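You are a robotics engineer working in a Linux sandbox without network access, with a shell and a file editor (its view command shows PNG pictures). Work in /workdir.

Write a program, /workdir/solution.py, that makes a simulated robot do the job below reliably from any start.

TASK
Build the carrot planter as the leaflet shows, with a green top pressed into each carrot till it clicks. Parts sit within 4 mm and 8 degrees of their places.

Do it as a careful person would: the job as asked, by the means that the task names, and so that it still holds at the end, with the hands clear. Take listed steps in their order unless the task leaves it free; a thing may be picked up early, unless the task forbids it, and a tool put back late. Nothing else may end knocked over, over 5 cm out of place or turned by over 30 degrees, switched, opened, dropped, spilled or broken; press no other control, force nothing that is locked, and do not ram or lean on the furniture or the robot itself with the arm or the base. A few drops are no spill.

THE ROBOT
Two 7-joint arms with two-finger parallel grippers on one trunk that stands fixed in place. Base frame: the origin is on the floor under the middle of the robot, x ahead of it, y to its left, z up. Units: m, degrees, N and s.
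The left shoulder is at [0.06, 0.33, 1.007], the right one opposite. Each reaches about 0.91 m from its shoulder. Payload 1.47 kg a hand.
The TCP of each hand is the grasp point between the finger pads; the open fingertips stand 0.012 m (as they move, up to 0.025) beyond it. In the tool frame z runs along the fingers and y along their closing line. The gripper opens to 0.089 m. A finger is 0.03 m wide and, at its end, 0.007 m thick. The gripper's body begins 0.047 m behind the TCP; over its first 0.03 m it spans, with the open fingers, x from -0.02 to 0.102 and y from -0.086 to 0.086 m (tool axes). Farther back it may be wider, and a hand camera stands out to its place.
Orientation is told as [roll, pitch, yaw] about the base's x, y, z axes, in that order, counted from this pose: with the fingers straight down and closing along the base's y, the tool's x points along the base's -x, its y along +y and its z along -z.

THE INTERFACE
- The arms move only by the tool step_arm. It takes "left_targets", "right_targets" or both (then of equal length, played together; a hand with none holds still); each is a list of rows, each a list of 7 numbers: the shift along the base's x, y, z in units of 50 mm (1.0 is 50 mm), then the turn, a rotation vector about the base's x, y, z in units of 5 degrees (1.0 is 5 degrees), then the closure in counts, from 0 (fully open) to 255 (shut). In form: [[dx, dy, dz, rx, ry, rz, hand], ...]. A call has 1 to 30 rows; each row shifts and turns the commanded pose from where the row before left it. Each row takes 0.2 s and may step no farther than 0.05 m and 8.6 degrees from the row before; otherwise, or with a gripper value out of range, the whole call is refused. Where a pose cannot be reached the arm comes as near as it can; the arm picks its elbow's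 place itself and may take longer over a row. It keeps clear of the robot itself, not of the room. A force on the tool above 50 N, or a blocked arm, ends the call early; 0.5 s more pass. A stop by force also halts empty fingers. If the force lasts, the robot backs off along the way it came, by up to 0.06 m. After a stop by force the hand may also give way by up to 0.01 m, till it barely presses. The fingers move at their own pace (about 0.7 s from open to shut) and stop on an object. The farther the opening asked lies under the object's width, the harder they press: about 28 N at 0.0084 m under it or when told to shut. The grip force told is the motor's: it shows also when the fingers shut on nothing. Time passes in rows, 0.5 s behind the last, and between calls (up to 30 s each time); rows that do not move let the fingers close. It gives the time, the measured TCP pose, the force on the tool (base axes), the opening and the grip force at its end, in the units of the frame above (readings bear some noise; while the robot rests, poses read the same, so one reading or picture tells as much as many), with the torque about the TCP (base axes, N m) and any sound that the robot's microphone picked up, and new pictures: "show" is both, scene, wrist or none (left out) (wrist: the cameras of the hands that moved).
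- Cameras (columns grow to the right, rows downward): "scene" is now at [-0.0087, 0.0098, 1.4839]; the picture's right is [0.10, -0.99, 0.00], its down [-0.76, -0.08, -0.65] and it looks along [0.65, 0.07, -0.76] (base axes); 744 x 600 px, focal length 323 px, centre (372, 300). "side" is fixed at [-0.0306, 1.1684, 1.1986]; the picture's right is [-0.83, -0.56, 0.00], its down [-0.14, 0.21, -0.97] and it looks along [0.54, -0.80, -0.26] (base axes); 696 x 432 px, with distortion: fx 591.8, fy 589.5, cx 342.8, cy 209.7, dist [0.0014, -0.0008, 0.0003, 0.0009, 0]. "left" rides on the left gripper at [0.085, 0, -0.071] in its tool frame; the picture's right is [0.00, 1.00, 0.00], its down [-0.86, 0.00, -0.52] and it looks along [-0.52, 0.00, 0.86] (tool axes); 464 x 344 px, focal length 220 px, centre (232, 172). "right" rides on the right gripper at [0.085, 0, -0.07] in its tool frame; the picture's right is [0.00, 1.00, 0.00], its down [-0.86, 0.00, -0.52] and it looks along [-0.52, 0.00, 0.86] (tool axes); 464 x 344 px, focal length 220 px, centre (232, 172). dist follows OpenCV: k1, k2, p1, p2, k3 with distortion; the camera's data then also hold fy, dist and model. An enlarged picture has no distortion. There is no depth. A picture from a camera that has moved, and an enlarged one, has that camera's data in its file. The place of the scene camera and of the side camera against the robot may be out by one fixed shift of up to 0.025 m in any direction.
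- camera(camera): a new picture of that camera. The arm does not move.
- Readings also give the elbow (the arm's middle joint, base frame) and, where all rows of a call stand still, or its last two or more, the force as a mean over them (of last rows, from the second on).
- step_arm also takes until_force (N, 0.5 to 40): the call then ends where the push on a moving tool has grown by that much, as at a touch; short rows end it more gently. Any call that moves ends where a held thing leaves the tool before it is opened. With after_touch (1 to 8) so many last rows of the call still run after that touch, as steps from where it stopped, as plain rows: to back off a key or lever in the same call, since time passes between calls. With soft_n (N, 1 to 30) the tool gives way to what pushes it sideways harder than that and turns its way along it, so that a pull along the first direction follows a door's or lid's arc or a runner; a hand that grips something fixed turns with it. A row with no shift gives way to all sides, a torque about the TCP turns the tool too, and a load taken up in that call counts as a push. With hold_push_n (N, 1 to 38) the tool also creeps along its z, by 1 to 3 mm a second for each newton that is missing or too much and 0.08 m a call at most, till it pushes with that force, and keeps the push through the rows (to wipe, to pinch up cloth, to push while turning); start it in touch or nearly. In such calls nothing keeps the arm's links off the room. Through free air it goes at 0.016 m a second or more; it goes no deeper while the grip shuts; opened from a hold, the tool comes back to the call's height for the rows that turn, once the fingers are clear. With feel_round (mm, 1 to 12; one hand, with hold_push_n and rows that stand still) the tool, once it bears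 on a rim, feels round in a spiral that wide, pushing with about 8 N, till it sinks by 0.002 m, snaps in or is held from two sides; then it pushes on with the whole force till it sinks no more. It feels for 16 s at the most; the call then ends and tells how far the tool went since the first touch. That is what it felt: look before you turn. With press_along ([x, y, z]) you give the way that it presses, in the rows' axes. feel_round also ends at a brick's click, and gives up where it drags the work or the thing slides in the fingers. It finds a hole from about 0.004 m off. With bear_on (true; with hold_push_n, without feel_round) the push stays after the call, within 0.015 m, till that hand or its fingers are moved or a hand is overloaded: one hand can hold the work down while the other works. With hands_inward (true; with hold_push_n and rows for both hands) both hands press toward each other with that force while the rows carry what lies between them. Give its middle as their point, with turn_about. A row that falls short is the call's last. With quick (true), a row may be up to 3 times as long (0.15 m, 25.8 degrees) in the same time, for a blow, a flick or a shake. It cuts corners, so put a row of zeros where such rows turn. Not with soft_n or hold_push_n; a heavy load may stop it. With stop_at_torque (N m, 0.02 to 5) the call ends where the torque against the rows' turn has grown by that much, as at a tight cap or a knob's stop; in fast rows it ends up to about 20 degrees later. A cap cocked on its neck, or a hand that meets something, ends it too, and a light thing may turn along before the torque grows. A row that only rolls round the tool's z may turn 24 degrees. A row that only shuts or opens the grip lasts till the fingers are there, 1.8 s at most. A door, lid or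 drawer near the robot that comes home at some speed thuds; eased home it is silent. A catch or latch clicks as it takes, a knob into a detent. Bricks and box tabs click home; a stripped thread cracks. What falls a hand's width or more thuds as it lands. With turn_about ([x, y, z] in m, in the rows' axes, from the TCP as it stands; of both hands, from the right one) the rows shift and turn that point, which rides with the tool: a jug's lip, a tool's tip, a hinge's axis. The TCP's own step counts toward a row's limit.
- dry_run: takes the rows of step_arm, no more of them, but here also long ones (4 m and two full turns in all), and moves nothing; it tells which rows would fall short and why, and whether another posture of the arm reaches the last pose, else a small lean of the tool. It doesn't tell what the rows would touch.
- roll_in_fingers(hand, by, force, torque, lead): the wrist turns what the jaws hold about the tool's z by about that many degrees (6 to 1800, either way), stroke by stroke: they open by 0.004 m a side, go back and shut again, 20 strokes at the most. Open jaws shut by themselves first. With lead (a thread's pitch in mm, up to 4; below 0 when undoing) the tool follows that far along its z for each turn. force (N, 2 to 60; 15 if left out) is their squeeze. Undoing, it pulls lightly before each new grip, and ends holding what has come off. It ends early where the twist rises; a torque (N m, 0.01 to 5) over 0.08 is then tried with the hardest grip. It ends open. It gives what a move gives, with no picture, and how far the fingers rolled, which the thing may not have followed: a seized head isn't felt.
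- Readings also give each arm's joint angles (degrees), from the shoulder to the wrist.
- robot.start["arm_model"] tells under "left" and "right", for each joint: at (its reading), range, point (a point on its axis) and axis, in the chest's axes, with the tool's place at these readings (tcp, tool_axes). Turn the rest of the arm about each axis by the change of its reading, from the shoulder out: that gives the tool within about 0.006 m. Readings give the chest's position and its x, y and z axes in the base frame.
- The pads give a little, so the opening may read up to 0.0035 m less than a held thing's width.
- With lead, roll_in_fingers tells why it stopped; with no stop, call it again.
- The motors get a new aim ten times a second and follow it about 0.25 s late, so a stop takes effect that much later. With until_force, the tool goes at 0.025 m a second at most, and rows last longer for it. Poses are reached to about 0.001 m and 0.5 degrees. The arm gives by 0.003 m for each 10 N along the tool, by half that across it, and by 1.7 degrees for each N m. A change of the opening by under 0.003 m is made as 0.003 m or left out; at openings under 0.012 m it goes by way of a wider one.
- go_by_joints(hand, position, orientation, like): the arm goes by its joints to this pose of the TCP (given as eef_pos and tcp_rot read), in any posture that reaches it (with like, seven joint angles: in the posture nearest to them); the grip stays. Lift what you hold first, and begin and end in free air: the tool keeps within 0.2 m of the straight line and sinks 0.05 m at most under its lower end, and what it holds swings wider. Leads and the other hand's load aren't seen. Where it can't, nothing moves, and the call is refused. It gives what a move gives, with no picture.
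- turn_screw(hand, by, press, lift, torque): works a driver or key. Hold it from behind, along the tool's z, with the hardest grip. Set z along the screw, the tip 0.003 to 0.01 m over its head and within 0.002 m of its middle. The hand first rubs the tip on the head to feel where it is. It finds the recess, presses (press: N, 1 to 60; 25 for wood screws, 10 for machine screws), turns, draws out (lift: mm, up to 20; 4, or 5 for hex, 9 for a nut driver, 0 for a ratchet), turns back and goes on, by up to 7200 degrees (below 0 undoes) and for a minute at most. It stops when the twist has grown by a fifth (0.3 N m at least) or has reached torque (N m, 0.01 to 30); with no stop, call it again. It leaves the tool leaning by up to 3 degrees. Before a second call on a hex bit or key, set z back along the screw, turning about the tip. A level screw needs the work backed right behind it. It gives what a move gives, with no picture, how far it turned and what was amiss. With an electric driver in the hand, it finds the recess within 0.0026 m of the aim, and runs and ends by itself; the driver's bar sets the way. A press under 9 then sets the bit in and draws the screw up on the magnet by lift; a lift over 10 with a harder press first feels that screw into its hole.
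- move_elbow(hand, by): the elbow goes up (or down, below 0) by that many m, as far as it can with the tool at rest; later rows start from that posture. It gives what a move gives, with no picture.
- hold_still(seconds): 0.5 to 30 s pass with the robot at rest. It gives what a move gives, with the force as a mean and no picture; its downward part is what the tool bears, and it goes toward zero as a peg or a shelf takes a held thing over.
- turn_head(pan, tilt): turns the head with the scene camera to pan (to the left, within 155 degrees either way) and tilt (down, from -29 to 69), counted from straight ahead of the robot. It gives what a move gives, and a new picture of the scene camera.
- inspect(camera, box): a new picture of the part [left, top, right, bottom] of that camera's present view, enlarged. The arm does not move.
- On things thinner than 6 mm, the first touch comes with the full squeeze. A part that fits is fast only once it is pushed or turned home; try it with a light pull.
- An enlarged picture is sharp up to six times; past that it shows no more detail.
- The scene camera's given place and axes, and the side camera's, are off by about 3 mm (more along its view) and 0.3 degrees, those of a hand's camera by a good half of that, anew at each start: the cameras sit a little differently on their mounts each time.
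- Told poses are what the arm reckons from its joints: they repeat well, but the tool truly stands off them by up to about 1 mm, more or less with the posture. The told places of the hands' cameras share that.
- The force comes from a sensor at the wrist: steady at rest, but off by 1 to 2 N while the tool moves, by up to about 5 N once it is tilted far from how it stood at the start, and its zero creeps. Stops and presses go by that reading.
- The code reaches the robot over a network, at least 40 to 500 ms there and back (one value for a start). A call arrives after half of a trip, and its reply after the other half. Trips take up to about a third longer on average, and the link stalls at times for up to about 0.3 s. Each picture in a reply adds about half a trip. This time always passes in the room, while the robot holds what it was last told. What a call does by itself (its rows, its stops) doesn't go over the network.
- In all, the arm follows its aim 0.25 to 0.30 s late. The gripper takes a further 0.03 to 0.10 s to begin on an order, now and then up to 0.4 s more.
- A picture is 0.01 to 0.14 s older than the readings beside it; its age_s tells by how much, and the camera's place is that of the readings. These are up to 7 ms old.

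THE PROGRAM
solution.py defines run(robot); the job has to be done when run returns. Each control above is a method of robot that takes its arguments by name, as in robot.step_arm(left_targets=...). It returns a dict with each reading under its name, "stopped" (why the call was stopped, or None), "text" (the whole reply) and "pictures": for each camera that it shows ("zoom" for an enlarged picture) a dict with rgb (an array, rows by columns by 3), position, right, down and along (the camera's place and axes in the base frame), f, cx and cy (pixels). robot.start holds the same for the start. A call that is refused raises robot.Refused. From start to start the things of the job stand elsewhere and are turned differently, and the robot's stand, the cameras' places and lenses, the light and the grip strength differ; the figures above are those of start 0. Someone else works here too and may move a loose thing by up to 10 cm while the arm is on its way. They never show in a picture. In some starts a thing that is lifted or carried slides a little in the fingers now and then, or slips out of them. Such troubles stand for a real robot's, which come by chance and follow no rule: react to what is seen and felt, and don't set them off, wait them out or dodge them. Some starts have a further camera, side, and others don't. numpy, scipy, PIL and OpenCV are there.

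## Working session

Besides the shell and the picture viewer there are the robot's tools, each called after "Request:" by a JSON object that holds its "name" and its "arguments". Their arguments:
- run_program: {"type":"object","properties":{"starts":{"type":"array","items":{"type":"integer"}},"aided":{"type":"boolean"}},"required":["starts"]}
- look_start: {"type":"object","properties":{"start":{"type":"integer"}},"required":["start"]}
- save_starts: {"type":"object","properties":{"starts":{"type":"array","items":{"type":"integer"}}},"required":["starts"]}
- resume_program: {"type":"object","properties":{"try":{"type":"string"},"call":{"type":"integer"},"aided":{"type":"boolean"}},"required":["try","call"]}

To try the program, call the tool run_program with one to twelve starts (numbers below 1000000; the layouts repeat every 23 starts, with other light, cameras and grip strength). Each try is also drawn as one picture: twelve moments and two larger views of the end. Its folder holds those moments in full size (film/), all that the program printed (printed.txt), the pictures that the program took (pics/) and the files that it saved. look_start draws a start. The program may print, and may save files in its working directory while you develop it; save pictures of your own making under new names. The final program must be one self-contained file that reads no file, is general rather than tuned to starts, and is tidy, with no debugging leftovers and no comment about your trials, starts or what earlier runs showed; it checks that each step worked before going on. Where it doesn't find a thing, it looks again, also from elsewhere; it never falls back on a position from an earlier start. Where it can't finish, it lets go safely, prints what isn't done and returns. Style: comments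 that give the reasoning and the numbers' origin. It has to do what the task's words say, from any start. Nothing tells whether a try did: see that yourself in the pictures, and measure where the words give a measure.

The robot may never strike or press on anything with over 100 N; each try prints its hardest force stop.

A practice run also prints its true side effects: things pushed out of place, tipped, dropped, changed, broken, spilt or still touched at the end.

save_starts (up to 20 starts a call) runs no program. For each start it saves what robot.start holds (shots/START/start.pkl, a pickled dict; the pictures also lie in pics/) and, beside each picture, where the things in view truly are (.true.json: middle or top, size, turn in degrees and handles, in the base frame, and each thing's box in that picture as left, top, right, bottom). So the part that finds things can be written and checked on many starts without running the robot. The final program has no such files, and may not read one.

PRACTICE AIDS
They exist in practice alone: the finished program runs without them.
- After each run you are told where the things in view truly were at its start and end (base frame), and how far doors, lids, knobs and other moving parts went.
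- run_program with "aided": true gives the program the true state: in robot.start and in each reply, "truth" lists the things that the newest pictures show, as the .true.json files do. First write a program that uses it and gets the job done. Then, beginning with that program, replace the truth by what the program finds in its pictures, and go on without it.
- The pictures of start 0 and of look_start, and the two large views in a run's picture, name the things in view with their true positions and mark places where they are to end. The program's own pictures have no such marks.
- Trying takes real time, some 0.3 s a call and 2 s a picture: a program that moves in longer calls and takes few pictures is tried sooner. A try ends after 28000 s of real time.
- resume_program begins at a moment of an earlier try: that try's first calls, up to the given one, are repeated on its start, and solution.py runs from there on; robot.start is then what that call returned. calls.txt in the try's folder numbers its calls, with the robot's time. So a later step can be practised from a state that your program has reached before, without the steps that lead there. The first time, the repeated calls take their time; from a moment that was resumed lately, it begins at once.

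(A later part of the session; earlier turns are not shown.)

```bash
cd /workdir && cat src/70_job.py
```

```text
# ----------------------------------------------------------------------------------------------------------
# Taking a part and putting it in
# ----------------------------------------------------------------------------------------------------------

# The wrist's force reading errs by up to 2 N in motion, so this is the lightest touch that can be told.
TOUCH = 2.5
# Holes and grooves catch a part from just under 1 mm off. A miss is mostly due to the arm's scatter, so the
# middle is tried several times, and only then spots around it.
AROUND = np.vstack([np.zeros((5, 3)), circle(0, 0, 0.8, 0, 6)[[0, 3, 1, 4, 2, 5]], circle(0, 0, 1.8, 0, 12)[1::2]])


def settle(rig, hand, T):
    if not rig.glide(hand, T, 5, until_force=8):
        raise Setback(f"the {hand} hand met something")


def go_to(rig, hand, chain, opening):
    """Takes a hand, with its jaws set, to the first of some postures."""
    rig.make_room(hand, chain)
    rig.jaws(hand, opening)
    rig.travel(hand, chain[0])


def look_again(rig, hand, part):
    """A last close look before a part is touched, since someone may have moved it."""
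    points = apply(part.T, part.kind.points)
    expected = raised(part.T, max(0, np.max(ground(points, -3) - points[:, 2])))
    if not recognise(rig, part, look_at(rig, (hand, "scene"), points), spread((2, 2, 0.5), (1, 1, 4)), expected):
        part.doubtful = True
        raise Setback(f"the {part.kind.name} is not where it was")


def look_after(rig, hand, part, expected):
    """Finds how a part has come to lie that the hand has just left."""
    views = look_at(rig, (hand, "scene"), apply(expected, part.kind.points))
    found = search(part.kind, views, rig.others(part), [expected])
    part.T = expected if found is None else found
    if found is None:
        raise Setback(f"the {part.kind.name} isn't seen where it was left")
    note("laid", part, part.T, 1); say("   off", np.round(difference(part.T, expected), 1))


def shove(rig, move):
    """Nudges a part out of a corner with the shut fingertips. A part this light slides with well under 5 N."""
    part, hand, planned, tip = move.part, move.hand, move.part.T, apply(move.start, fingertip(0) * EZ)
    go_to(rig, hand, move.chain, 0)
    look_again(rig, hand, part)
    start = pose((apply(part.T @ inv(planned), tip) - tip) * (1, 1, 0)) @ move.start
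    settle(rig, hand, backed(start, 35))
    rig.glide(hand, start, 1.6, until_force=TOUCH)
    say("short by", (inv(start) @ rig.tool(hand))[:3, 3].round(1), rig.force(hand).round(1))
    if difference(rig.tool(hand), start)[0] < 3:
        rig.glide(hand, pose(move.stroke) @ start, 2.5, until_force=5)
    settle(rig, hand, backed(pose(-5 * unit(move.stroke)) @ rig.aim(hand), APPROACH))
    look_after(rig, hand, part, move.goal)


def take(rig, move):
    """Grasps and lifts the part. Returns False, with nothing touched, if a closer look calls for another grasp."""
    part, hand, pinch = move.part, move.hand, move.pinch
    go_to(rig, hand, np.vstack(move.chains), pinch.width + 2 * pinch.play)
    look_again(rig, hand, part)
    lying = levelled(part) @ move.turn
    # The grasp may shift a little on the pads if the hand has more room so, or has met something.
    shifts = np.array(list(itertools.product((0, -1.5, 1.5), (0, -0.7, 0.7, -1.4, 1.4), (0, -1))))
    tools = lying @ move.grasp @ pose(shifts)
    costs = tightness(tools, pinch.width, pinch.play, rig.scenery(part)) + np.abs(shifts) @ (0.6, 0.9, 1.2)
    if costs.min() == np.inf:
        return False
    settle(rig, hand, backed(tools[costs.argmin()], 30))
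    for _ in range(3):
        tool = tools[costs.argmin()]
        settle(rig, hand, backed(tool, 22))
        unloaded = rig.force(hand)
        rig.glide(hand, tool, 1.6, until_force=TOUCH)
        say("short by", (inv(tool) @ rig.tool(hand))[:3, 3].round(1), rig.force(hand).round(1), shifts[costs.argmin()])
        if difference(rig.tool(hand), tool)[0] < 3:
            break
        away = (tools - tool)[:, :2, 3]
        costs += 4 * ramp(np.linalg.norm(away, axis=1), 2, 0.5) - away @ (rig.force(hand) - unloaded)[:2]
    else:
        raise Setback(f"the fingers met something on their way to the {part.kind.name}")
    rig.jaws(hand, 0)
    say("gripped", rig.opening(hand), pinch.width, rig.force(hand).round(1))
    # The pads give by up to 3.5 mm.
    if not max(EMPTY, pinch.width - 4.5) < rig.opening(hand) < pinch.width + 3:
        rig.jaws(hand, pinch.width + 2 * pinch.play)
        raise Setback(f"the jaws haven't closed well on the {part.kind.name}")
    rig.held[hand], rig.snapped, move.origin = (part, inv(rig.tool(hand)) @ lying), False, lying
    if not rig.glide(hand, raised(tool, LIFT), 5, until_force=20):
        raise Setback(f"the {part.kind.name} is stuck")
    say("lifted", rig.opening(hand))
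    if gaps(part.solids, KIT.solids) < 3:
        rig.lower(hand, -30, 5, until_force=20)
    return True


def measure(rig, move, slack):
    """Finds how the part sits in the hand, if it has shifted by about `slack`; else by searching more widely.

    It may slide along the pads and turn about their closing line. Flat faces can't rock between them.
    """
    part, hand = move.part, move.hand
    views = look_at(rig, CAMERAS, apply(part.T, part.kind.points))
    R, pivot, results = np.kron(np.eye(2), rig.tool(hand)[:3, :3]), apply(part.T, move.pinch.spot), []
    for size in (slack, 3 * slack, 7):
        rock = 0.15 if move.pinch.flat else size
        prior = R @ spread((size, 0.5, size), (rock, 2.5 * size, rock)) @ R.T
        results.append(fit(part.kind, part.T, views, rig.scenery(part), prior, pivot))
        if results[-1][2] > 0.65:
            break
    T, _, share = max(results, key=lambda result: result[2])
    note(f"in hand {len(views)}v {len(results)}", part, T, share)
    if share < 0.4:
        raise Setback(f"the {part.kind.name} can't be made out in the hand")
    part.T, rig.held[hand] = T, (part, inv(rig.tool(hand)) @ T)
    if part.kind is TOP:
        # A carrot stands loosely, so its hole is measured in the same views.
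        carrot = rig.occupant(PLACES[CARROT][[place is move.place for place in PLACES[TOP]].index(True)])
        T, _, share = fit(CARROT, carrot.place, views, rig.scenery(carrot), spread((1, 1, 0.5), 0.6))
        say("   crown", apply(T, 100 * EZ).round(1), share)
        if share > 0.5:
            move.goal = pose(apply(T, 100 * EZ) - 10 * EZ, move.goal[:3, :3])


def enter(rig, move, offset):
    """Lowers the part into its place by feel. Returns False if it meets something on the way."""
    part, hand, entry = move.part, move.hand, HANDLING[move.part.kind].entry
    goal, seat = pose(offset) @ move.goal, rig.held[hand][1]
    heights = part.kind.corners @ goal[2, :3]
    foot = part.kind.corners[heights < heights.min() + 0.5]

    def height():
        return (part.T - goal)[2] @ np.append(foot.mean(0), 1)

    rig.trim(hand, raised(goal, entry + 2) @ inv(seat), apply(seat, foot))
    unloaded = rig.force(hand)[2]
    free = rig.lower(hand, height() - entry + 4.5, 0.6, until_force=TOUCH)
    say("ENTER", free, offset[:2].round(1), height() - entry, rig.force(hand)[2] - unloaded)
    if not free or rig.force(hand)[2] > unloaded + 1.2:
        return False
    # If the hand goes all the way down, it aims a little deeper, in order to feel the bottom.
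    for force in (4, 8):
        if height() < move.slide + 6 or rig.glide(hand, raised(goal, move.slide + 4) @ inv(seat), 3, until_force=force):
            rig.glide(hand, raised(goal, move.slide or -3) @ inv(seat), 0.8, until_force=force)
        say("down", height(), move.slide, rig.force(hand).round(1))
        if height() < move.slide + 3.5:
            return True
    return False


def let_go(rig, hand, release):
    """Opens each finger by `release` and draws the hand back."""
    rig.held.clear()
    rig.jaws(hand, rig.opening(hand) + 1 + 2 * release)
    settle(rig, hand, backed(rig.aim(hand), APPROACH))


def put(rig, move):
    """Carries the part to its place and lowers it in, while the free hand watches from the side."""
    part, hand, handling = move.part, move.hand, HANDLING[move.part.kind]
    rig.travel(hand, move.chains[1][2])
    # The hand's own camera tells least about what lies square to the closing line.
    closing, mouth = rig.tool(hand)[:3, 1], move.place[:3, 3] + handling.entry * EZ
    rig.aim_camera(OTHER[hand], mouth + np.outer((3, HOVER), EZ), 260,
                   lambda outward: 6 * (1 - np.abs(outward @ closing)), (part,))
    measure(rig, move, 2.5)
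    snapshot(rig)
    for offset in AROUND:
        for _ in range(3):
            if np.max(difference(inv(rig.held[hand][1]), move.grasp)) > 2.5:
                adapt(rig, move)
                say("adapted", move.slide)
            above = raised(pose(offset) @ move.goal, handling.entry + 3)
            if difference(above, part.T)[1] > 20:
                rig.lower(hand, -10, 5)
                rig.travel(hand, move.chains[1][2])
            rig.glide(hand, above @ inv(rig.held[hand][1]), 4, until_force=4)
            measure(rig, move, 0.8)
            if np.max(difference(above, part.T)) < 2.5:
                break
        if enter(rig, move, offset):
            break
        rig.lower(hand, part.middle[2] - apply(above, part.kind.middle)[2], 5)
    else:
        raise Setback(f"the {part.kind.name} doesn't go in")
    let_go(rig, hand, handling.release)
    part.T = move.goal
    confirm(rig, part, look_at(rig, CAMERAS, apply(part.T, part.kind.points)), move.goal)


def set_down(rig, hand, tool, release):
    """Lowers the hand toward a pose until the part touches, and lets go."""
    if rig.glide(hand, raised(tool, 12), 5, until_force=4):
        rig.glide(hand, tool, 1.6, until_force=TOUCH)
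    let_go(rig, hand, release)


def lay(rig, move):
    """Puts the part down on a free spot and looks how it has come to lie."""
    part, hand = move.part, move.hand
    rig.travel(hand, move.chains[1][2])
    set_down(rig, hand, raised(move.goal @ move.grasp, move.slide), 4)
    look_after(rig, hand, part, move.goal)


def press(rig, top):
    """Takes a top by its faces, which turns it into line, and pushes on its collar with the fingertips."""
    # The jaws must close across the planter, so the hand can only lean along it.
    R = rot(EX, np.arange(-40, 41, 10))[:, None] @ np.array([axes(-EZ, side * EY) for side in (-1, 1)])
    tools, obstacles = backed(top.place @ pose(15.5 * EZ, R.reshape(-1, 3, 3)), fingertip(8)), rig.scenery(top)
    costs, options = tightness(tools, 8, 17, obstacles) + tightness(tools, 8, 0, obstacles), []
    for hand, i in itertools.product(HANDS, np.flatnonzero(costs < np.inf)):
        chain, cost = way_cost(rig, hand, tools[i], 10, 42, obstacles, rig.joints(hand))
        options.append((costs[i] + cost + len(top.tries) * RANDOM.random(), hand, tools[i], chain))
    cost, hand, tool, chain = min(options, key=lambda option: option[0], default=(np.inf,) * 4)
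    if cost == np.inf:
        raise Setback("no hand can press the top")
    top.tries.append((hand, None))
    say("press", hand, cost, angle(tool[:3, 2], -EZ))
    go_to(rig, hand, chain, 42)
    settle(rig, hand, tool)
    rig.jaws(hand, 0)
    if not 4 < rig.opening(hand) < 11:
        top.T = top.place = None
        raise Setback(f"the jaws shut to {rig.opening(hand):.0f} mm on the top")
    # The arm is springy, so the push grows by a few newtons a step, to beyond the 35 N that a push fit may need.
    # It also bends sideways under the load, which is evened out by giving way to the sideways force.
    unloaded, push = rig.force(hand), np.zeros(3)
    for _ in range(25):
        if rig.snapped or push[2] > 39:
            top.clicked = True
            break
        rig.glide(hand, pose([*(0.3 * push[:2]), -2.5]) @ rig.aim(hand), 1.3)
        push = rig.force(hand) - unloaded
        say("push", rig.opening(hand), (rig.tool(hand) - tool)[:3, 3].round(1), push.round(1))
    rig.glide(hand, pose(np.append(tool[:2, 3], rig.tool(hand)[2, 3]), tool[:3, :3]), 3)
    let_go(rig, hand, 4)
    confirm(rig, top, look_at(rig, CAMERAS, apply(top.place, TOP.points)), top.place)
    if not top.clicked:
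        raise Setback("the top hasn't clicked home")


# ----------------------------------------------------------------------------------------------------------
# The job
# ----------------------------------------------------------------------------------------------------------

def withdraw(rig, hand):
    """Brings a hand out into free air: upward if it holds a part, else opened and the way that has most room."""
    if hand in rig.held:
        for _ in range(5):
            if gaps(rig.held[hand][0].solids, rig.scenery(rig.held[hand][0])) < 12:
                rig.lower(hand, -20, 5, until_force=20)
        return
    if rig.closure[hand] == 255:
        rig.jaws(hand, rig.opening(hand) + 7)
    tool, solids = rig.tool(hand), hand_solids(rig.opening(hand))
    if gaps(placed(tool, solids), rig.scenery()) < 15:
        ways = np.array([np.linspace(tool, end, 6) for end in (backed(tool, APPROACH), raised(tool, APPROACH))])
        rig.glide(hand, ways[gaps(placed(ways, solids), rig.scenery(), 1).sum(1).argmax(), -1], 5, until_force=15)


def free_hands(rig, move):
    """After a setback: a part that is still held goes back to where it was taken from."""
    for hand in HANDS:
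        withdraw(rig, hand)
    if rig.held:
        rig.travel(move.hand, move.chains[0][2])
        set_down(rig, move.hand, move.origin @ inv(rig.held[move.hand][1]), move.pinch.play)


def loose_tops(rig):
    return [part for part in rig.parts if part.kind is TOP and part.place is not None and not part.clicked]


def check_planter(rig):
    """Takes the hands away and looks whether the tops and the sign still stand in their places."""
    for hand in HANDS:
        rig.rest(hand)
    views = [rig.photograph("scene", rectangle(0, -30, 40, 150, 110))]
    for part in rig.parts:
        if part.kind in (TOP, SIGN):
            # One view tells little about depth, so the fit may hardly move the part: it is there or it isn't.
            confirm(rig, part, views, part.T, 0.3)


def build(rig):
    """Does one step after the other. After any setback it frees the hands and looks at everything afresh."""
    move, setbacks, unsure = None, 0, True
    unsure = UNSURE or not RESUME  # dev
    # The 16 parts take about 25 moves, counting those that are laid aside first.
    for _ in range(100):
        try:
            if unsure:
                free_hands(rig, move)
                if setbacks > 24:
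                    return
                take_stock(rig, min(setbacks / 3, 1))
                unsure = False
            snapshot(rig)
            for top in loose_tops(rig):
                press(rig, top)
                snapshot(rig)
            if not open_places(rig):
                check_planter(rig)
                return
            kind = open_places(rig)[0][0]
            move = choose(rig, kind)
            if not move:
                for part in rig.parts:
                    part.tries.clear()
                raise Setback(f"no {kind.name} is seen that can be taken")
            announce(rig, move)
            move.part.tries.append((move.hand, move.pinch))
            if isinstance(move, Shove):
                shove(rig, move)
            elif take(rig, move):
                (lay if move.place is None else put)(rig, move)
            else:
                continue
            move.part.tries.clear()
        except Setback as setback:
            print(f"Setback: {setback}")
            unsure, setbacks = True, setbacks + 1


def clear_away(rig):
    """Sets down what is still held, on whatever is under it, and folds the arms up."""
    for hand in list(rig.held):
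        rig.lower(hand, rig.tool(hand)[2, 3] - TABLE_Z, 3, until_force=TOUCH)
        let_go(rig, hand, 4)
    for hand in HANDS:
        rig.rest(hand)


def run(robot):
    rig = Rig(robot, [Part(kind, pose(SLOTS[kind][i]) if kind in SLOTS else None)
                      for kind, places in PLACES.items() for i in range(len(places))])
    try:
        find_kit(rig)
        build(rig)
        clear_away(rig)
    except Setback as setback:
        print(f"Stopped: {setback}")
    undone = [f"{kind.name} not put in" for kind, _ in open_places(rig)]
    undone += ["top not pressed home"] * len(loose_tops(rig))
    print("Not done: " + ", ".join(undone) if undone else "The planter is built.")
```

```bash
cd /workdir && cat src/60_plan.py
```

```text
# ----------------------------------------------------------------------------------------------------------
# Choosing a grasp that suits both where a part lies and where it is to go
# ----------------------------------------------------------------------------------------------------------

# The hand comes in along its fingers from this far, lifts a part by this much, and halts this far over a mouth.
APPROACH, LIFT, HOVER = 55.0, 50.0, 28.0


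class Pinch:
    """All the ways of closing the jaws across one spot of a part, as tool poses in the part's frame.

    The hand may swing round the closing line, and the spot may lie on the pads at several depths behind the
    fingertips and offsets from their middle. `cost` tells how unwelcome the pinch is, `play` how much wider
    the jaws stand on each side as they come. A `rough` pinch only serves to bring the part into the open; in a
    `flat` one the part can't rock between the pads.
    """

    def __init__(self, spot, closing, width, depths, offsets=(0,), cost=0.0, play=5.0, rough=False, flat=False):
        self.spot, self.width, self.play, self.rough, self.flat = np.array(spot, float), width, play, rough, flat
        swing, depth, offset = np.array(list(itertools.product(range(36), depths, offsets)), float).T
        R = rot(closing, 10 * swing) @ axes(closing, EY if abs(closing[0]) > 0.5 else EX)[:, [1, 2, 0]]
        on_pad = np.column_stack([offset, 0 * offset, fingertip(width) - depth])
        self.grasps = pose(self.spot - np.einsum("nij,nj->ni", R, on_pad), R).reshape(36, -1, 4, 4)
        self.costs = (cost + 8 / depth + (offset / 8) ** 2).reshape(36, -1)


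class Handling:
    """How a kind of part is handled.

    `turns` leave it as good as before, `entry` is how deep it goes into its place, `slide` how much of that
    it may slide on its own where the fingers can't follow, and `release` how far each finger then opens.
    """

    def __init__(self, pinches, turns, entry, slide, release):
        self.pinches, self.turns = pinches, np.array(turns)
        self.entry, self.slides, self.release = entry, np.linspace(0, slide, int(slide / 3) + 2), release


def top_pinches():
    """A top goes in held across its leaves or by their faces.

    Where it is hemmed in, it is first brought out: by a slanting pinch on the leaves, by its length, across
    its collar, or by the collar's rim, which is all that stands above a lying top's faces. The pads' friction
    of 0.5 holds up to 26 degrees off the line between their touching points. The slants stay well within
    that, or the top would be squeezed out like a pip.
    """
    depths, offsets = (2, 3.5, 5), (-11, -6, 0, 6, 11)
    rough = functools.partial(Pinch, play=3, rough=True)
    return ([Pinch((0, 0, 45), EY, 32, depths + (9,), offsets, play=3), Pinch((0, 0, 38), EX, 8, (12,), flat=True)]
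            + [rough((0, slant / 20, 40), rot(EX, slant) @ EY, 33, depths, (-4, 0, 4), cost=2) for slant in (-18, 18)]
            + [rough((0, 0, 30), rot(EX, slant) @ EZ, 60, depths, (-6, 0, 6), cost=4) for slant in (-10, 0, 10)]
            + [rough((0, 0, 11.5), EY, 14, depths, (-11, 11), cost=4)]
            + [rough((x, 0, 11.5), EZ, 3, (3,), offsets, cost=6, play=4.5) for x in (-6.2, 6.2)])


# With the corner of its pads, a slanting hand still gets at the edges of a board that lies flat.
TO_CORNER = (-12.5, -7, 0, 7, 12.5)
HANDLING = {
    SIDE_PANEL: Handling([Pinch((0, y, 40), EX, 6, (13,), cost=abs(y) / 20, play=7, flat=True) for y in (0, 40)]
                         + [Pinch((0, y, 27), EZ, 54, (2, 6), TO_CORNER, 8 + y / 20, rough=y > 40)
                            for y in (0, 40, 100)],
                         SIDE_PANEL.same, POST_Z - BASE_Z, 52, 4),
    END_PANEL: Handling([Pinch((0, 0, 49), EX, 6, (5,), play=6, flat=True),
                         Pinch((0, 0, 46), EY, 38.8, (2, 6), TO_CORNER, cost=6, play=4),
                         Pinch((0, 0, 27), EZ, 54, (2, 6), TO_CORNER, cost=6, play=4, rough=True),
                         Pinch((0, 10, 27), EX, 6, (8,), cost=2, flat=True, rough=True)],
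                        END_PANEL.same, POST_Z - BASE_Z, 40, 4),
    SOIL: Handling([Pinch((0, y, 4), EX, 58, (3, 8), cost=y / 15, flat=True, rough=y > 42) for y in (0, 42, 100)],
                   SOIL.same, 12, 6, 4),
    CARROT: Handling([Pinch((0, 0, 86), EY, 29, (5, 10), (-8, 0, 8), play=4)]
                     + [Pinch((0, 0, z), EY, width, (3, 6), (-10, 0, 10), 3 + abs(z - 55) / 20, 3.5, True)
                        for z, width in ((15, 17.5), (32, 22.5), (50, 26), (88, 29))],
                     pose(R=rot(EZ, np.arange(0, 360, 15))), 70, 12, 2.5),
    TOP: Handling(top_pinches(), TOP.same, 10, 2, 2),
    SIGN: Handling([Pinch((0, 0, 112), EX, 10, (13,), flat=True), Pinch((0, 0, 106), EY, 72, (2, 10), cost=2)]
                   + [Pinch((0, 0, 62), closing, 10, (3, 10), cost=1, flat=True) for closing in (EX, EY)],
                   SIGN.same, SOCKET_Z - BASE_Z, 4, 4)}


def tightness(tools, width, play, obstacles):
    """The cost of putting the hand at each of the poses with its jaws a little open; infinite if it won't fit.

    The first two obstacles are the table and the mat, which the fingertips may all but touch.
    """
    costs = np.full(tools.shape[:-2], np.inf)
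    fits = tools[..., 2, 2] < 0.2
    total = angle(tools[fits][:, :3, 2], -EZ) / 20
    for solids, others, least, ample in ((finger_solids(width + 2 * play), obstacles[2:], 0.5, 4),
                                         (palm_solids(width + 2 * play), obstacles, 2, 14),
                                         (finger_solids(width + 2 * play), obstacles[:2], -0.7, -0.6),
                                         (finger_solids(width), obstacles[:2], -0.7, 0.5)):
        if not fits.any():
            return costs
        gap = gaps(placed(tools[fits], solids), others, ample)
        fits[fits], total = gap > least, (total + 4 * ramp(gap, ample, least) ** 2)[gap > least]
    costs[fits] = total
    return costs


@dataclasses.dataclass
class Move:
    """A way to bring a part to a goal: into a place of the planter or, if `place` is None, onto a free spot.

    The tool goes to `part.T @ turn @ grasp` and later to `slide` above `goal @ grasp`. `chains` are the
    arm's postures at these two ends, as way_cost gives them.
    """
    part: Part
    hand: str
    pinch: Pinch
    turn: np.ndarray
    grasp: np.ndarray
    goal: np.ndarray
    slide: float
    place: np.ndarray
    chains: list
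    cost: float
    origin: np.ndarray = None


def backed(T, distance):
    return T @ pose(-distance * EZ)


def levelled(part):
    """The pose to grasp a part by. A lying carrot or top may be rolled about its length; the jaws needn't be."""
    x, y, z = part.T[2, :3]
    if abs(z) < 0.7 and (part.kind is CARROT or part.kind is TOP and abs(y) < 0.17):
        return part.kind.at(part.middle, axes(part.T[:3, 2], np.copysign(1, x) * EZ))
    return part.T


def reach_cost(rig, hand, tools):
    """A quick guess at how hard the tool poses are to reach."""
    length = stretch(hand, inv(rig.calibration.base) @ tools)
    return np.where(length > 642, np.inf, 4 * ramp(length, 570, 640))


def way_cost(rig, hand, tool, rise, opening, obstacles, near):
    """Postures for the tool's pose, drawn back and raised; and their cost, if the hand is free between them."""
    passed = np.array([T for share in (0.15, 0.35, 0.65, 1)
                       for T in (backed(tool, share * APPROACH), raised(tool, share * rise))])
    # The pose drawn back is reached by go_by_joints, which ends up to 2 mm off.
    room = gaps(placed(passed, hand_solids(opening)), obstacles, 4)
    if room.min() < 0.3 or room[-2] < 3:
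        return None, np.inf
    return rig.posture(hand, [backed(tool, APPROACH), tool, raised(tool, rise)], obstacles, near)


def plan(rig, part, goals, place, ignored):
    """The cheapest Move that brings the part to one of the goal poses, or None.

    All grasps are first priced by the room around the hand. The arm's postures take longer to work out, so
    they are priced only for the cheapest grasp of the moment, until one stays the cheapest. The more often
    a part has been tried, the more chance has a say, and a pinch that has failed twice with one hand is barred.
    """
    handling, obstacles, aside = HANDLING[part.kind], rig.scenery(part, *ignored), place is None
    ends = [levelled(part) @ handling.turns, (np.array(goals)[:, None] @ handling.turns).reshape(-1, 4, 4)]
    slides = (0, 2, 5, 9) if aside else handling.slides
    rises = LIFT, (LIFT if aside else handling.entry + HOVER)
    rows, room, slid, tools = [], [[], []], [], []
    for pinch in handling.pinches:
        if pinch.rough and not aside:
            continue
        palm, fingers = (gaps(placed(pinch.grasps, solids(pinch.width)), part.kind.solids)
                         for solids in (palm_solids, finger_solids))
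        costs = np.where((palm > 3) & (fingers > -1.5), pinch.costs, np.inf)
        picks = ends[0][:, None, None] @ pinch.grasps
        chance = min(len(part.tries), 3) * (RANDOM.uniform(1, 3) + RANDOM.uniform(0, 2, (36, 1)))
        costs = costs + chance + tightness(picks, pinch.width, pinch.play, obstacles)
        swings, variants = np.nonzero(costs.min(0) < np.inf)
        puts = ends[1][:, None] @ pinch.grasps[swings, variants]
        put_costs, heights = np.full(puts.shape[:2], np.inf), np.zeros(puts.shape[:2])
        for slide in slides:
            worth = put_costs > 0.3 * slide
            again = np.full(worth.shape, np.inf)
            again[worth] = tightness(raised(puts[worth], slide), pinch.width, handling.release, obstacles) + 0.3 * slide
            heights[again < put_costs], put_costs = slide, np.minimum(again, put_costs)
        rows += [(pinch, pinch.grasps[s, v], len(tools) + s) for s, v in zip(swings, variants)]
        tools += list(pinch.grasps[:, 0])
        room[0].append(costs[:, swings, variants])
        room[1].append(put_costs)
        slid.append(heights)
    if not rows:
        return None
    room, slid, group = [np.hstack(costs) for costs in room], np.hstack(slid), [row[2] for row in rows]
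    # Grasps that differ only by the spot on the pads share their postures.
    guessed = [2.5 + np.array([reach_cost(rig, hand, end[:, None] @ np.array(tools)) for hand in HANDS]) for end in ends]
    priced, chains = [np.full(guess.shape, np.nan) for guess in guessed], {}
    barred = np.array([[part.tries.count((hand, row[0])) > 1 for row in rows] for hand in HANDS])
    for step in range(250):
        costs = [room[e] + np.where(np.isnan(priced[e]), guessed[e] + 0.04 * step, priced[e])[:, :, group]
                 for e in (0, 1)]
        totals = np.where(barred, np.inf, costs[0].min(1) + costs[1].min(1))
        h, row = np.unravel_index(totals.argmin(), totals.shape)
        if totals[h, row] == np.inf:
            break
        (pinch, grasp, g), hand, chosen = rows[row], HANDS[h], [cost[h, :, row].argmin() for cost in costs]
        for e, i in enumerate(chosen):
            if np.isnan(priced[e][h, i, g]):
                slide, near = (slid[i, row], chains[0, h, chosen[0], g][2]) if e else (0, rig.joints(hand))
                chains[e, h, i, g], priced[e][h, i, g] = way_cost(
                    rig, hand, raised(ends[e][i] @ grasp, slide), rises[e] - slide,
                    pinch.width + 2 * (handling.release if e else pinch.play), obstacles, near)
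                break
        else:
            return Move(part, hand, pinch, handling.turns[chosen[0]], grasp, ends[1][chosen[1]], slid[chosen[1], row],
                        place, [chains[e, h, i, g] for e, i in enumerate(chosen)], totals[h, row])
    return None


def open_spots(rig, part, near):
    """A few free spots near a point to lay a part on, in easy reach and with its upper end toward a shoulder.

    The mat is preferred, for parts stand out better there than on the table's wood.
    """
    spots = np.pad(grid(np.arange(-225, 40, 15.0), np.arange(-540, 541, 20.0)).reshape(-1, 2), ((0, 0), (0, 1)))
    shoulders = apply(rig.calibration.base, [SHOULDER[hand] for hand in HANDS])
    toward = (shoulders[np.linalg.norm(spots[:, None] - shoulders, axis=2).argmin(1)] - spots)[:, :2]
    lying = part.kind.rests[np.argmin([np.ptp((part.kind.corners @ R.T)[:, 2]) for R in part.kind.rests])]
    chosen = []
    for swerve in (0, -50, 50, -90, 90):
        R = rot(EZ, np.degrees(np.arctan2(toward[:, 1], toward[:, 0])) + swerve) @ lying
        poses = pose(spots - R @ part.kind.middle, R)
        points = part.kind.corners @ R.swapaxes(1, 2) + poses[:, None, :3, 3]
        levels = ground(points + 20 * unit(points - spots[:, None]))
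        poses[:, 2, 3] += levels[:, 0] - points[..., 2].min(1)
        room = gaps(placed(poses, part.kind.solids), rig.scenery(part)[2:], 45)
        costs = (np.abs(np.linalg.norm(toward, axis=1) - 500) / 50 + np.linalg.norm(spots - near, axis=1) / 150
                 + 6 * ramp(room, 45, 10) - levels[:, 0] / 2 + RANDOM.uniform(0, 0.3, len(spots)))
        costs[(np.ptp(levels, axis=1) > 0) | (room < 10) | (points[..., 0].min(1) < -250)] = np.inf
        chosen += [poses[costs.argmin()]] * bool(costs.min() < np.inf)
    return chosen


def cheapest(moves):
    return min(filter(None, moves), key=lambda move: move.cost, default=None)


def open_places(rig):
    """The places still to be filled, in the leaflet's order.

    Of one kind the farthest from the shoulders comes first, so that no part has to go between two others.
    """
    shoulders = apply(rig.calibration.base, list(SHOULDER.values()))
    return [(kind, place) for kind, places in PLACES.items()
            for place in sorted(places, key=lambda place: -np.linalg.norm(shoulders - place[:3, 3], axis=1).min())
            if not rig.occupant(place)]


def plan_in(rig, part, *ignored):
    """The Move that brings a part to the next open place of its kind, or None."""
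    place = next(place for kind, place in open_places(rig) if kind is part.kind)
    # A top may go in askew: the jaws that press it home turn it into line.
    return plan(rig, part, place @ pose(R=rot(EZ, np.arange(-45, 46, 15) if part.kind is TOP else [0])), place, ignored)


def plan_aside(rig, part, *ignored):
    """The Move that lays a part on a spot from which it can go in, or None."""
    for near in (part.middle, (-100, MIDDLE_Y, 0)):
        spots = open_spots(rig, part, near)
        move = plan(rig, part, spots, None, ignored) if spots else None
        if move and plan_in(rig, Part(part.kind, move.goal), part):
            return move
    return None


@dataclasses.dataclass
class Shove:
    """A push on a part with the shut fingertips, by `stroke` from the tool pose `start`."""
    part: Part
    hand: str
    start: np.ndarray
    stroke: np.ndarray
    goal: np.ndarray
    chain: np.ndarray
    cost: float
    pinch = None


def sift(price, costs, *rows):
    """Adds a price to the costs of some rows, and drops those that are then out of the question."""
    costs = costs + price(*rows) if len(costs) else costs
    return [column[costs < np.inf] for column in (costs, *rows)]


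def random_pushes(rig, hand, part, obstacles, count=60000):
    """Pushes that meet the part and for which the hand has room: their costs, first tool poses, and strokes."""
    def meets(tools, ways):
        before, after = (gaps(placed(pose(step * unit(ways)) @ tools, finger_solids(0)), part.solids, 3)
                         for step in (0, 15))
        return np.where((before > 2.5) & (after < -1.5), 0, np.inf)

    def room(tools, *more):
        return reach_cost(rig, hand, tools) + tightness(tools, 0, 0, np.concatenate([obstacles, MAT[None], *more]))

    headings = rot(EZ, RANDOM.uniform(0, 360, 3 * count)).reshape(3, -1, 3, 3)
    R, ways = headings[0] @ rot(EY, 180 - 65 * RANDOM.random(count) ** 1.5) @ headings[1], headings[2] @ EX
    tips = apply(part.T, RANDOM.choice(part.kind.skin[0], count)) - 20 * ways + RANDOM.normal(0, (7, 7, 0), (count, 3))
    # The fingertips go nearly down to the ground or, over racks and blocks, only a little below some spot of the part.
    floor = ground(tips) + RANDOM.uniform(1.5, 4, count)
    floor[::2] = np.maximum(floor, tips[:, 2] - 5)[::2]
    tips[:, 2] = floor + np.abs(R[:, 2, :2]) @ (15.5, 7)
    pushes = np.zeros(count), backed(pose(tips, R), fingertip(0)), ways
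    for price in (lambda tools, _: reach_cost(rig, hand, tools), meets, lambda tools, _: room(tools, part.solids)):
        pushes = sift(price, *pushes)
    if not len(pushes[0]):
        return pushes
    # Few poses may be left, so each is tried with many strokes.
    costs, starts, ways = (np.resize(column, (4000, *column.shape[1:])) for column in pushes)
    ways = np.einsum("nij,nj->ni", rot(EZ, RANDOM.normal(0, 40, len(ways))), ways)
    pushes = sift(meets, costs, starts, ways * RANDOM.uniform(20, 35 + part.kind.radius, (len(ways), 1)))
    for share in (1, 0.6, 0.3):
        pushes = sift(lambda tools, strokes: room(pose(share * strokes) @ tools) / 3, *pushes)
    chosen = np.argsort(pushes[0] + RANDOM.uniform(0, 40, len(pushes[0])))[:200]
    return [column[chosen] for column in pushes]


def pushed(part, starts, strokes, obstacles):
    """Where each push leaves a part, and whether it jams on the way.

    In small steps the part slides and swings out of the fingers, which also drag it along a little, and then
    out of whatever it has met.
    """
    skin, T, worst = part.kind.skin[0], pose(0 * strokes) @ part.T, 0
    near = obstacles[1:][gaps(obstacles[1:, None], part.solids, 150) < 30 + part.kind.radius]
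    probes, gyration = circle(0, 0, 3, 0, 8), 0.5 * part.kind.radius
    bedding = depths(apply(part.T, skin), near).clip(min=0) if len(near) else 0
    for share in np.linspace(0, 1, 50):
        tools = inv(pose(share * strokes) @ starts)
        for sunk, allowed, drag in ((lambda points: depths(apply(tools, points), finger_solids(0)), 0, 0.6),
                                    (lambda points: depths(points, near) + 0 * points[..., 0], bedding, 0)):
            points = apply(T, skin)
            deep, centres = (sunk(points) - allowed).clip(min=0), points.mean(1)
            spots = points[np.arange(len(T)), deep.argmax(1)]
            ways = unit(drag * unit(strokes) - unit(sunk(spots[:, None] + probes).clip(min=-9) @ probes))
            levers = np.cross(spots - centres, ways)[:, 2] / gyration
            steps = deep.max(1) / (1 + levers ** 2)
            T = pose(centres + steps[:, None] * ways, spin(2, steps * levers / gyration)) @ pose(-centres) @ T
            worst = np.maximum(worst, deep.max(1))
    return T, worst > 2 + np.linalg.norm(strokes, axis=1) / 40


def openness(rig, kind, poses, obstacles):
    """For each pose, the mean room around the part and where a hand would be. Being in easy reach counts, too."""
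    points, shoulders = apply(poses, kind.points), apply(rig.calibration.base, list(SHOULDER.values()))
    above = points.mean(1)[:, None] + np.vstack([circle(-20, 0, 50, 50, 8), circle(-50, 0, 80, 100, 12)])
    room = sum(np.clip(-depths(spots, obstacles[2:]), 0, 50).mean(1) for spots in (points, above))
    return room - 0.05 * cdist(points.mean(1), shoulders).min(1).clip(min=700)


def plan_shove(rig, hand, part):
    """Of many random pushes, the one after which a part is the easiest to take, or at least lies more openly."""
    obstacles, shoves = rig.scenery(part), []
    costs, starts, strokes = random_pushes(rig, hand, part, obstacles)
    if not len(costs):
        return None
    ends, jams = pushed(part, starts, strokes, obstacles)
    gain = openness(rig, part.kind, ends, obstacles) - openness(rig, part.kind, part.T[None], obstacles)
    ease = 40 - 25 * np.tanh(gain / 8)
    for pinch in HANDLING[part.kind].pinches:
        tools = np.vstack([levelled(part) @ turn @ pinch.grasps[::2, pinch.costs[0].argmin()] for turn in part.kind.same])
        now, then = (tightness(T, pinch.width, pinch.play + 3, obstacles) + reach_cost(rig, hand, T)
                     for T in (tools, ends[:, None] @ inv(part.T) @ tools))
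        # A grasp that seems to have room already has been found useless.
        ease = np.minimum(ease, np.where(now < np.inf, np.inf, then).min(1) + pinch.costs.min())
    costs += ease + 30 * jams + np.linalg.norm(strokes, axis=1) / 30
    # No part is to get near the table's front edge.
    costs += 20 * ramp(apply(ends, part.kind.points)[..., 0].min(1), -220, -270)
    for i in np.argsort(costs)[:10]:
        end = pose(strokes[i]) @ starts[i]
        way = [backed(starts[i], APPROACH), starts[i], end, backed(end, APPROACH)]
        chain, cost = rig.posture(hand, way, obstacles, rig.joints(hand))
        if cost < np.inf and gaps(placed(np.array(way), hand_solids(0)), obstacles).min() > 0:
            shoves.append(Shove(part, hand, starts[i], strokes[i], ends[i], chain, costs[i] + cost))
    return cheapest(shoves)


def choose(rig, kind):
    """The next Move for a kind of part: straight to its place, else into the open, else a neighbour out of the way."""
    loose = [part for part in rig.parts if part.place is None and part.T is not None]
    wanted = [part for part in loose if part.kind is kind]

    def near(other, distance):
        return [part for part in wanted if other.kind is not kind and gaps(other.solids, part.solids, 200) < distance]

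    return (cheapest(plan_in(rig, part) for part in wanted)
            or cheapest(plan_aside(rig, part) for part in wanted)
            or cheapest(plan_aside(rig, other) for other in loose
                        if any(plan_aside(rig, part, other) for part in near(other, 150)))
            or cheapest(plan_shove(rig, hand, part) for hand in HANDS for part in (wanted * 3)[:5])
            or cheapest(plan_aside(rig, other) for other in loose if near(other, 40)))


def adapt(rig, move):
    """Works out the end of a Move anew for the way in which the part really sits in the hand."""
    handling, obstacles = HANDLING[move.part.kind], rig.scenery(move.part)
    goals, slides = move.goal @ handling.turns, handling.slides
    tools = pose(slides[:, None] * EZ) @ goals[:, None] @ inv(rig.held[move.hand][1])
    costs = tightness(tools, move.pinch.width, handling.release, obstacles) + 0.3 * slides
    for i in sorted(range(len(goals)), key=lambda i: difference(goals[i], move.goal)[1]):
        j = costs[i].argmin()
        if costs[i, j] < np.inf:
            chain, cost = way_cost(rig, move.hand, tools[i, j], handling.entry + HOVER - slides[j],
                                   move.pinch.width + 2 * handling.release, obstacles, rig.joints(move.hand))
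            if cost < np.inf:
                move.goal, move.slide, move.chains[1] = goals[i], slides[j], chain
                move.grasp = inv(rig.held[move.hand][1])
                return
    raise Setback(f"the {move.part.kind.name} sits too awry in the fingers")
```

```bash
cd /workdir && ls dev | head -100; ls -t runs | head; for f in runs/029_start53/*.py runs/030*/*.py; do echo $f; done; grep -l "def run" dev/*.py
```

```text
c1.py
c10.py
c11.py
c12.py
c13.py
c14.py
c15.py
c16.py
c17.py
c18.py
c19.py
c2.py
c20.py
c21.py
c22.py
c23.py
c3.py
c30.py
c31.py
c32.py
c33.py
c34.py
c35.py
c36.py
c37.py
c38.py
c39.py
c4.py
c40.py
c41.py
c42.py
c43.py
c44.py
c45.py
c46.py
c47.py
c48.py
c49.py
c5.py
c50.py
c51.py
c52.py
c53.py
c54.py
c55.py
c56.py
c57.py
c58.py
c6.py
c7.py
c8.log
c8.py
c9.py
calls.py
colours.pkl
d1.py
d2.py
d3.py
d4.py
drops1.pkl
drops2.pkl
drops3.pkl
drv_common.py
du.py
e60.py
e61.py
e62.py
e63.py
e64.py
e65.py
e66.py
e67.py
e68.py
e69.py
ed.py
explore_base.py
fit7.pkl
fitkit.py
groups7.pkl
kin.py
layouts.pkl
layouts_old.pkl
leaflets.pkl
leaflets2.pkl
lint.py
o1.txt
ov_arm.py
scene7.pkl
sol.py
starts.pkl
sumry.py
t1.py
t2.py
util.py
030_start53
029_start47
029_start71
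029_start70
029_start53
029_start54
029_start56
029_start49
029_start52
028_start48
runs/029_start53/solution.py
runs/030_start53/solution.py
dev/d1.py
dev/d3.py
dev/d4.py
dev/du.py
dev/sol.py
dev/t1.py
dev/t2.py
```

```bash
cd /workdir && tail -32 runs/029_start53/solution.py; echo ------; cat dev/d3.py; echo -----; cat dev/d4.py
```

```text
_aim = Rig.aim_camera
def aim_camera(self, *a):
    ok = _aim(self, *a)
    if not ok: say("observer", False)
    return ok
Rig.aim_camera = aim_camera
_run = run
_init = Rig.__init__
def init(self, *a): _init(self, *a); RIG[0] = self
Rig.__init__ = init
def run(robot):
    try:
        if RESUME:
            rig = restore(robot, *RESUME); AFTER(rig); build(rig); print("END", len(open_places(rig)))
        else: _run(robot)
    except Exception: print(traceback.format_exc()[-900:])
    finally:
        save()
        print(" " * 1990)
def AFTER(rig):
    for p in rig.parts:
        if p.kind is SIGN: p.T = None
    rig.aims = {h: rig.told(h) for h in HANDS}; rig.closure["right"] = 255
UNSURE = False
LIMIT = 1500
RESUME = None

_stock = take_stock; STOCKS = [0]
def take_stock(*a):
    STOCKS[0] += 1
    if STOCKS[0] > 7: raise RuntimeError("limit")
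    _stock(*a)
------
# tops-only test: ridge / long / collar pinches and the lying sign
_init = Rig.__init__
def init(self, *a): _init(self, *a); RIG[0] = self
Rig.__init__ = init
LIMIT = 9000
def attempt(rig, move):
    snapshot(rig)
    print(len(LOG), "ASIDE" * move.aside, desc(move), rig.readings["t"])
    try:
        if take(rig, move): (lay if move.aside else put)(rig, move)
        else: print("no room")
    except Setback as e:
        print("Setback", e); free_hands(rig, move); take_stock(rig, 0.3)
def test(robot):
    rig = Rig(robot, [Part(kind, pose(SLOTS[kind][i]) if kind in SLOTS else None) for kind, places in PLACES.items() for i in range(len(places))])
    find_kit(rig); take_stock(rig, 0)
    sign = rig.parts[-1]
    if rig.aim_camera("right", apply(sign.T, [(0, 0, 106)]), 230, lambda o: angle(o, (0.6, -0.4, 0.7)) / 2, (sign,)):
        v = rig.photograph("right", apply(sign.T, SIGN.points)); say("sign back", v.eye.round())
    attempt(rig, plan(rig, sign, open_spots(rig, sign), True))
    allp = HANDLING[TOP].pinches
    tops = [p for p in rig.parts if p.kind is TOP]
    for widths, which in (((3,), tops), ((14,), tops[:2]), ((60,), tops[2:4]), ((33,), tops[4:])):
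        HANDLING[TOP].pinches = [p for p in allp if p.width in widths]
        for p in which:
            m = plan(rig, p, open_spots(rig, p), True)
            if m: attempt(rig, m)
            else: print("no plan", widths, p.middle.round())
    m = plan(rig, sign, [PLACES[SIGN][0]]); m.place = PLACES[SIGN][0]
    attempt(rig, m)
def run(robot):
    try: test(robot)
    except Exception: print(traceback.format_exc()[-900:])
    finally:
        save()
        print(" " * 1990)
-----
def run(robot):
    try:
        rig = begin(robot)
        part = rig.parts[0]
        m = plan(rig, part, PLACES[SIDE_PANEL][1:]); hand = m.hand
        take(rig, m)
        rig.travel(hand, m.chains[1][2])
        closing = rig.tool(hand)[:3, 1]
        foot = apply(part.T, np.array([[0, 0, 0.0]]))
        rig.aim_camera(OTHER[hand], np.vstack([foot, foot - (HOVER - 3) * EZ]), 260, lambda outward: 6 * (1 - np.abs(outward @ closing)), (part,))
        measure(rig, m, spread((3, 0.7, 3), (2, 8, 2)))
        settle(rig, hand, raised(m.goal, 66 + 3) @ inv(rig.held[hand][1]))
        snapshot(rig)
        ends = lambda: (apply(part.T, [[0, 116, 0], [0, -116, 0]]) - apply(m.goal, [[0, 116, 66], [0, -116, 66]])).round(1).ravel()
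        for dx, dy in [(0, 0), (1, 0), (-1, 0), (0, 1), (0, -1), (2, 0), (-2, 0), (0, 2), (0, -2), (3, 0), (0, 3), (0, -3)]:
            measure(rig, m, spread(1, 2))
            G = pose((dx, dy, 66)) @ m.goal @ inv(rig.held[hand][1])
            settle(rig, hand, raised(G, 2))
            before = ends()
            free = rig.glide(hand, raised(G, -7), 0.8, until_force=8)
            print("PROBE", dx, dy, free, before, ends(), rig.force(hand), rig.readings[hand + "_moment"])
            measure(rig, m, spread(1, 2))
            print("   seen", ends())
            rig.glide(hand, raised(G, 8), 3)
    finally:
        save()
```

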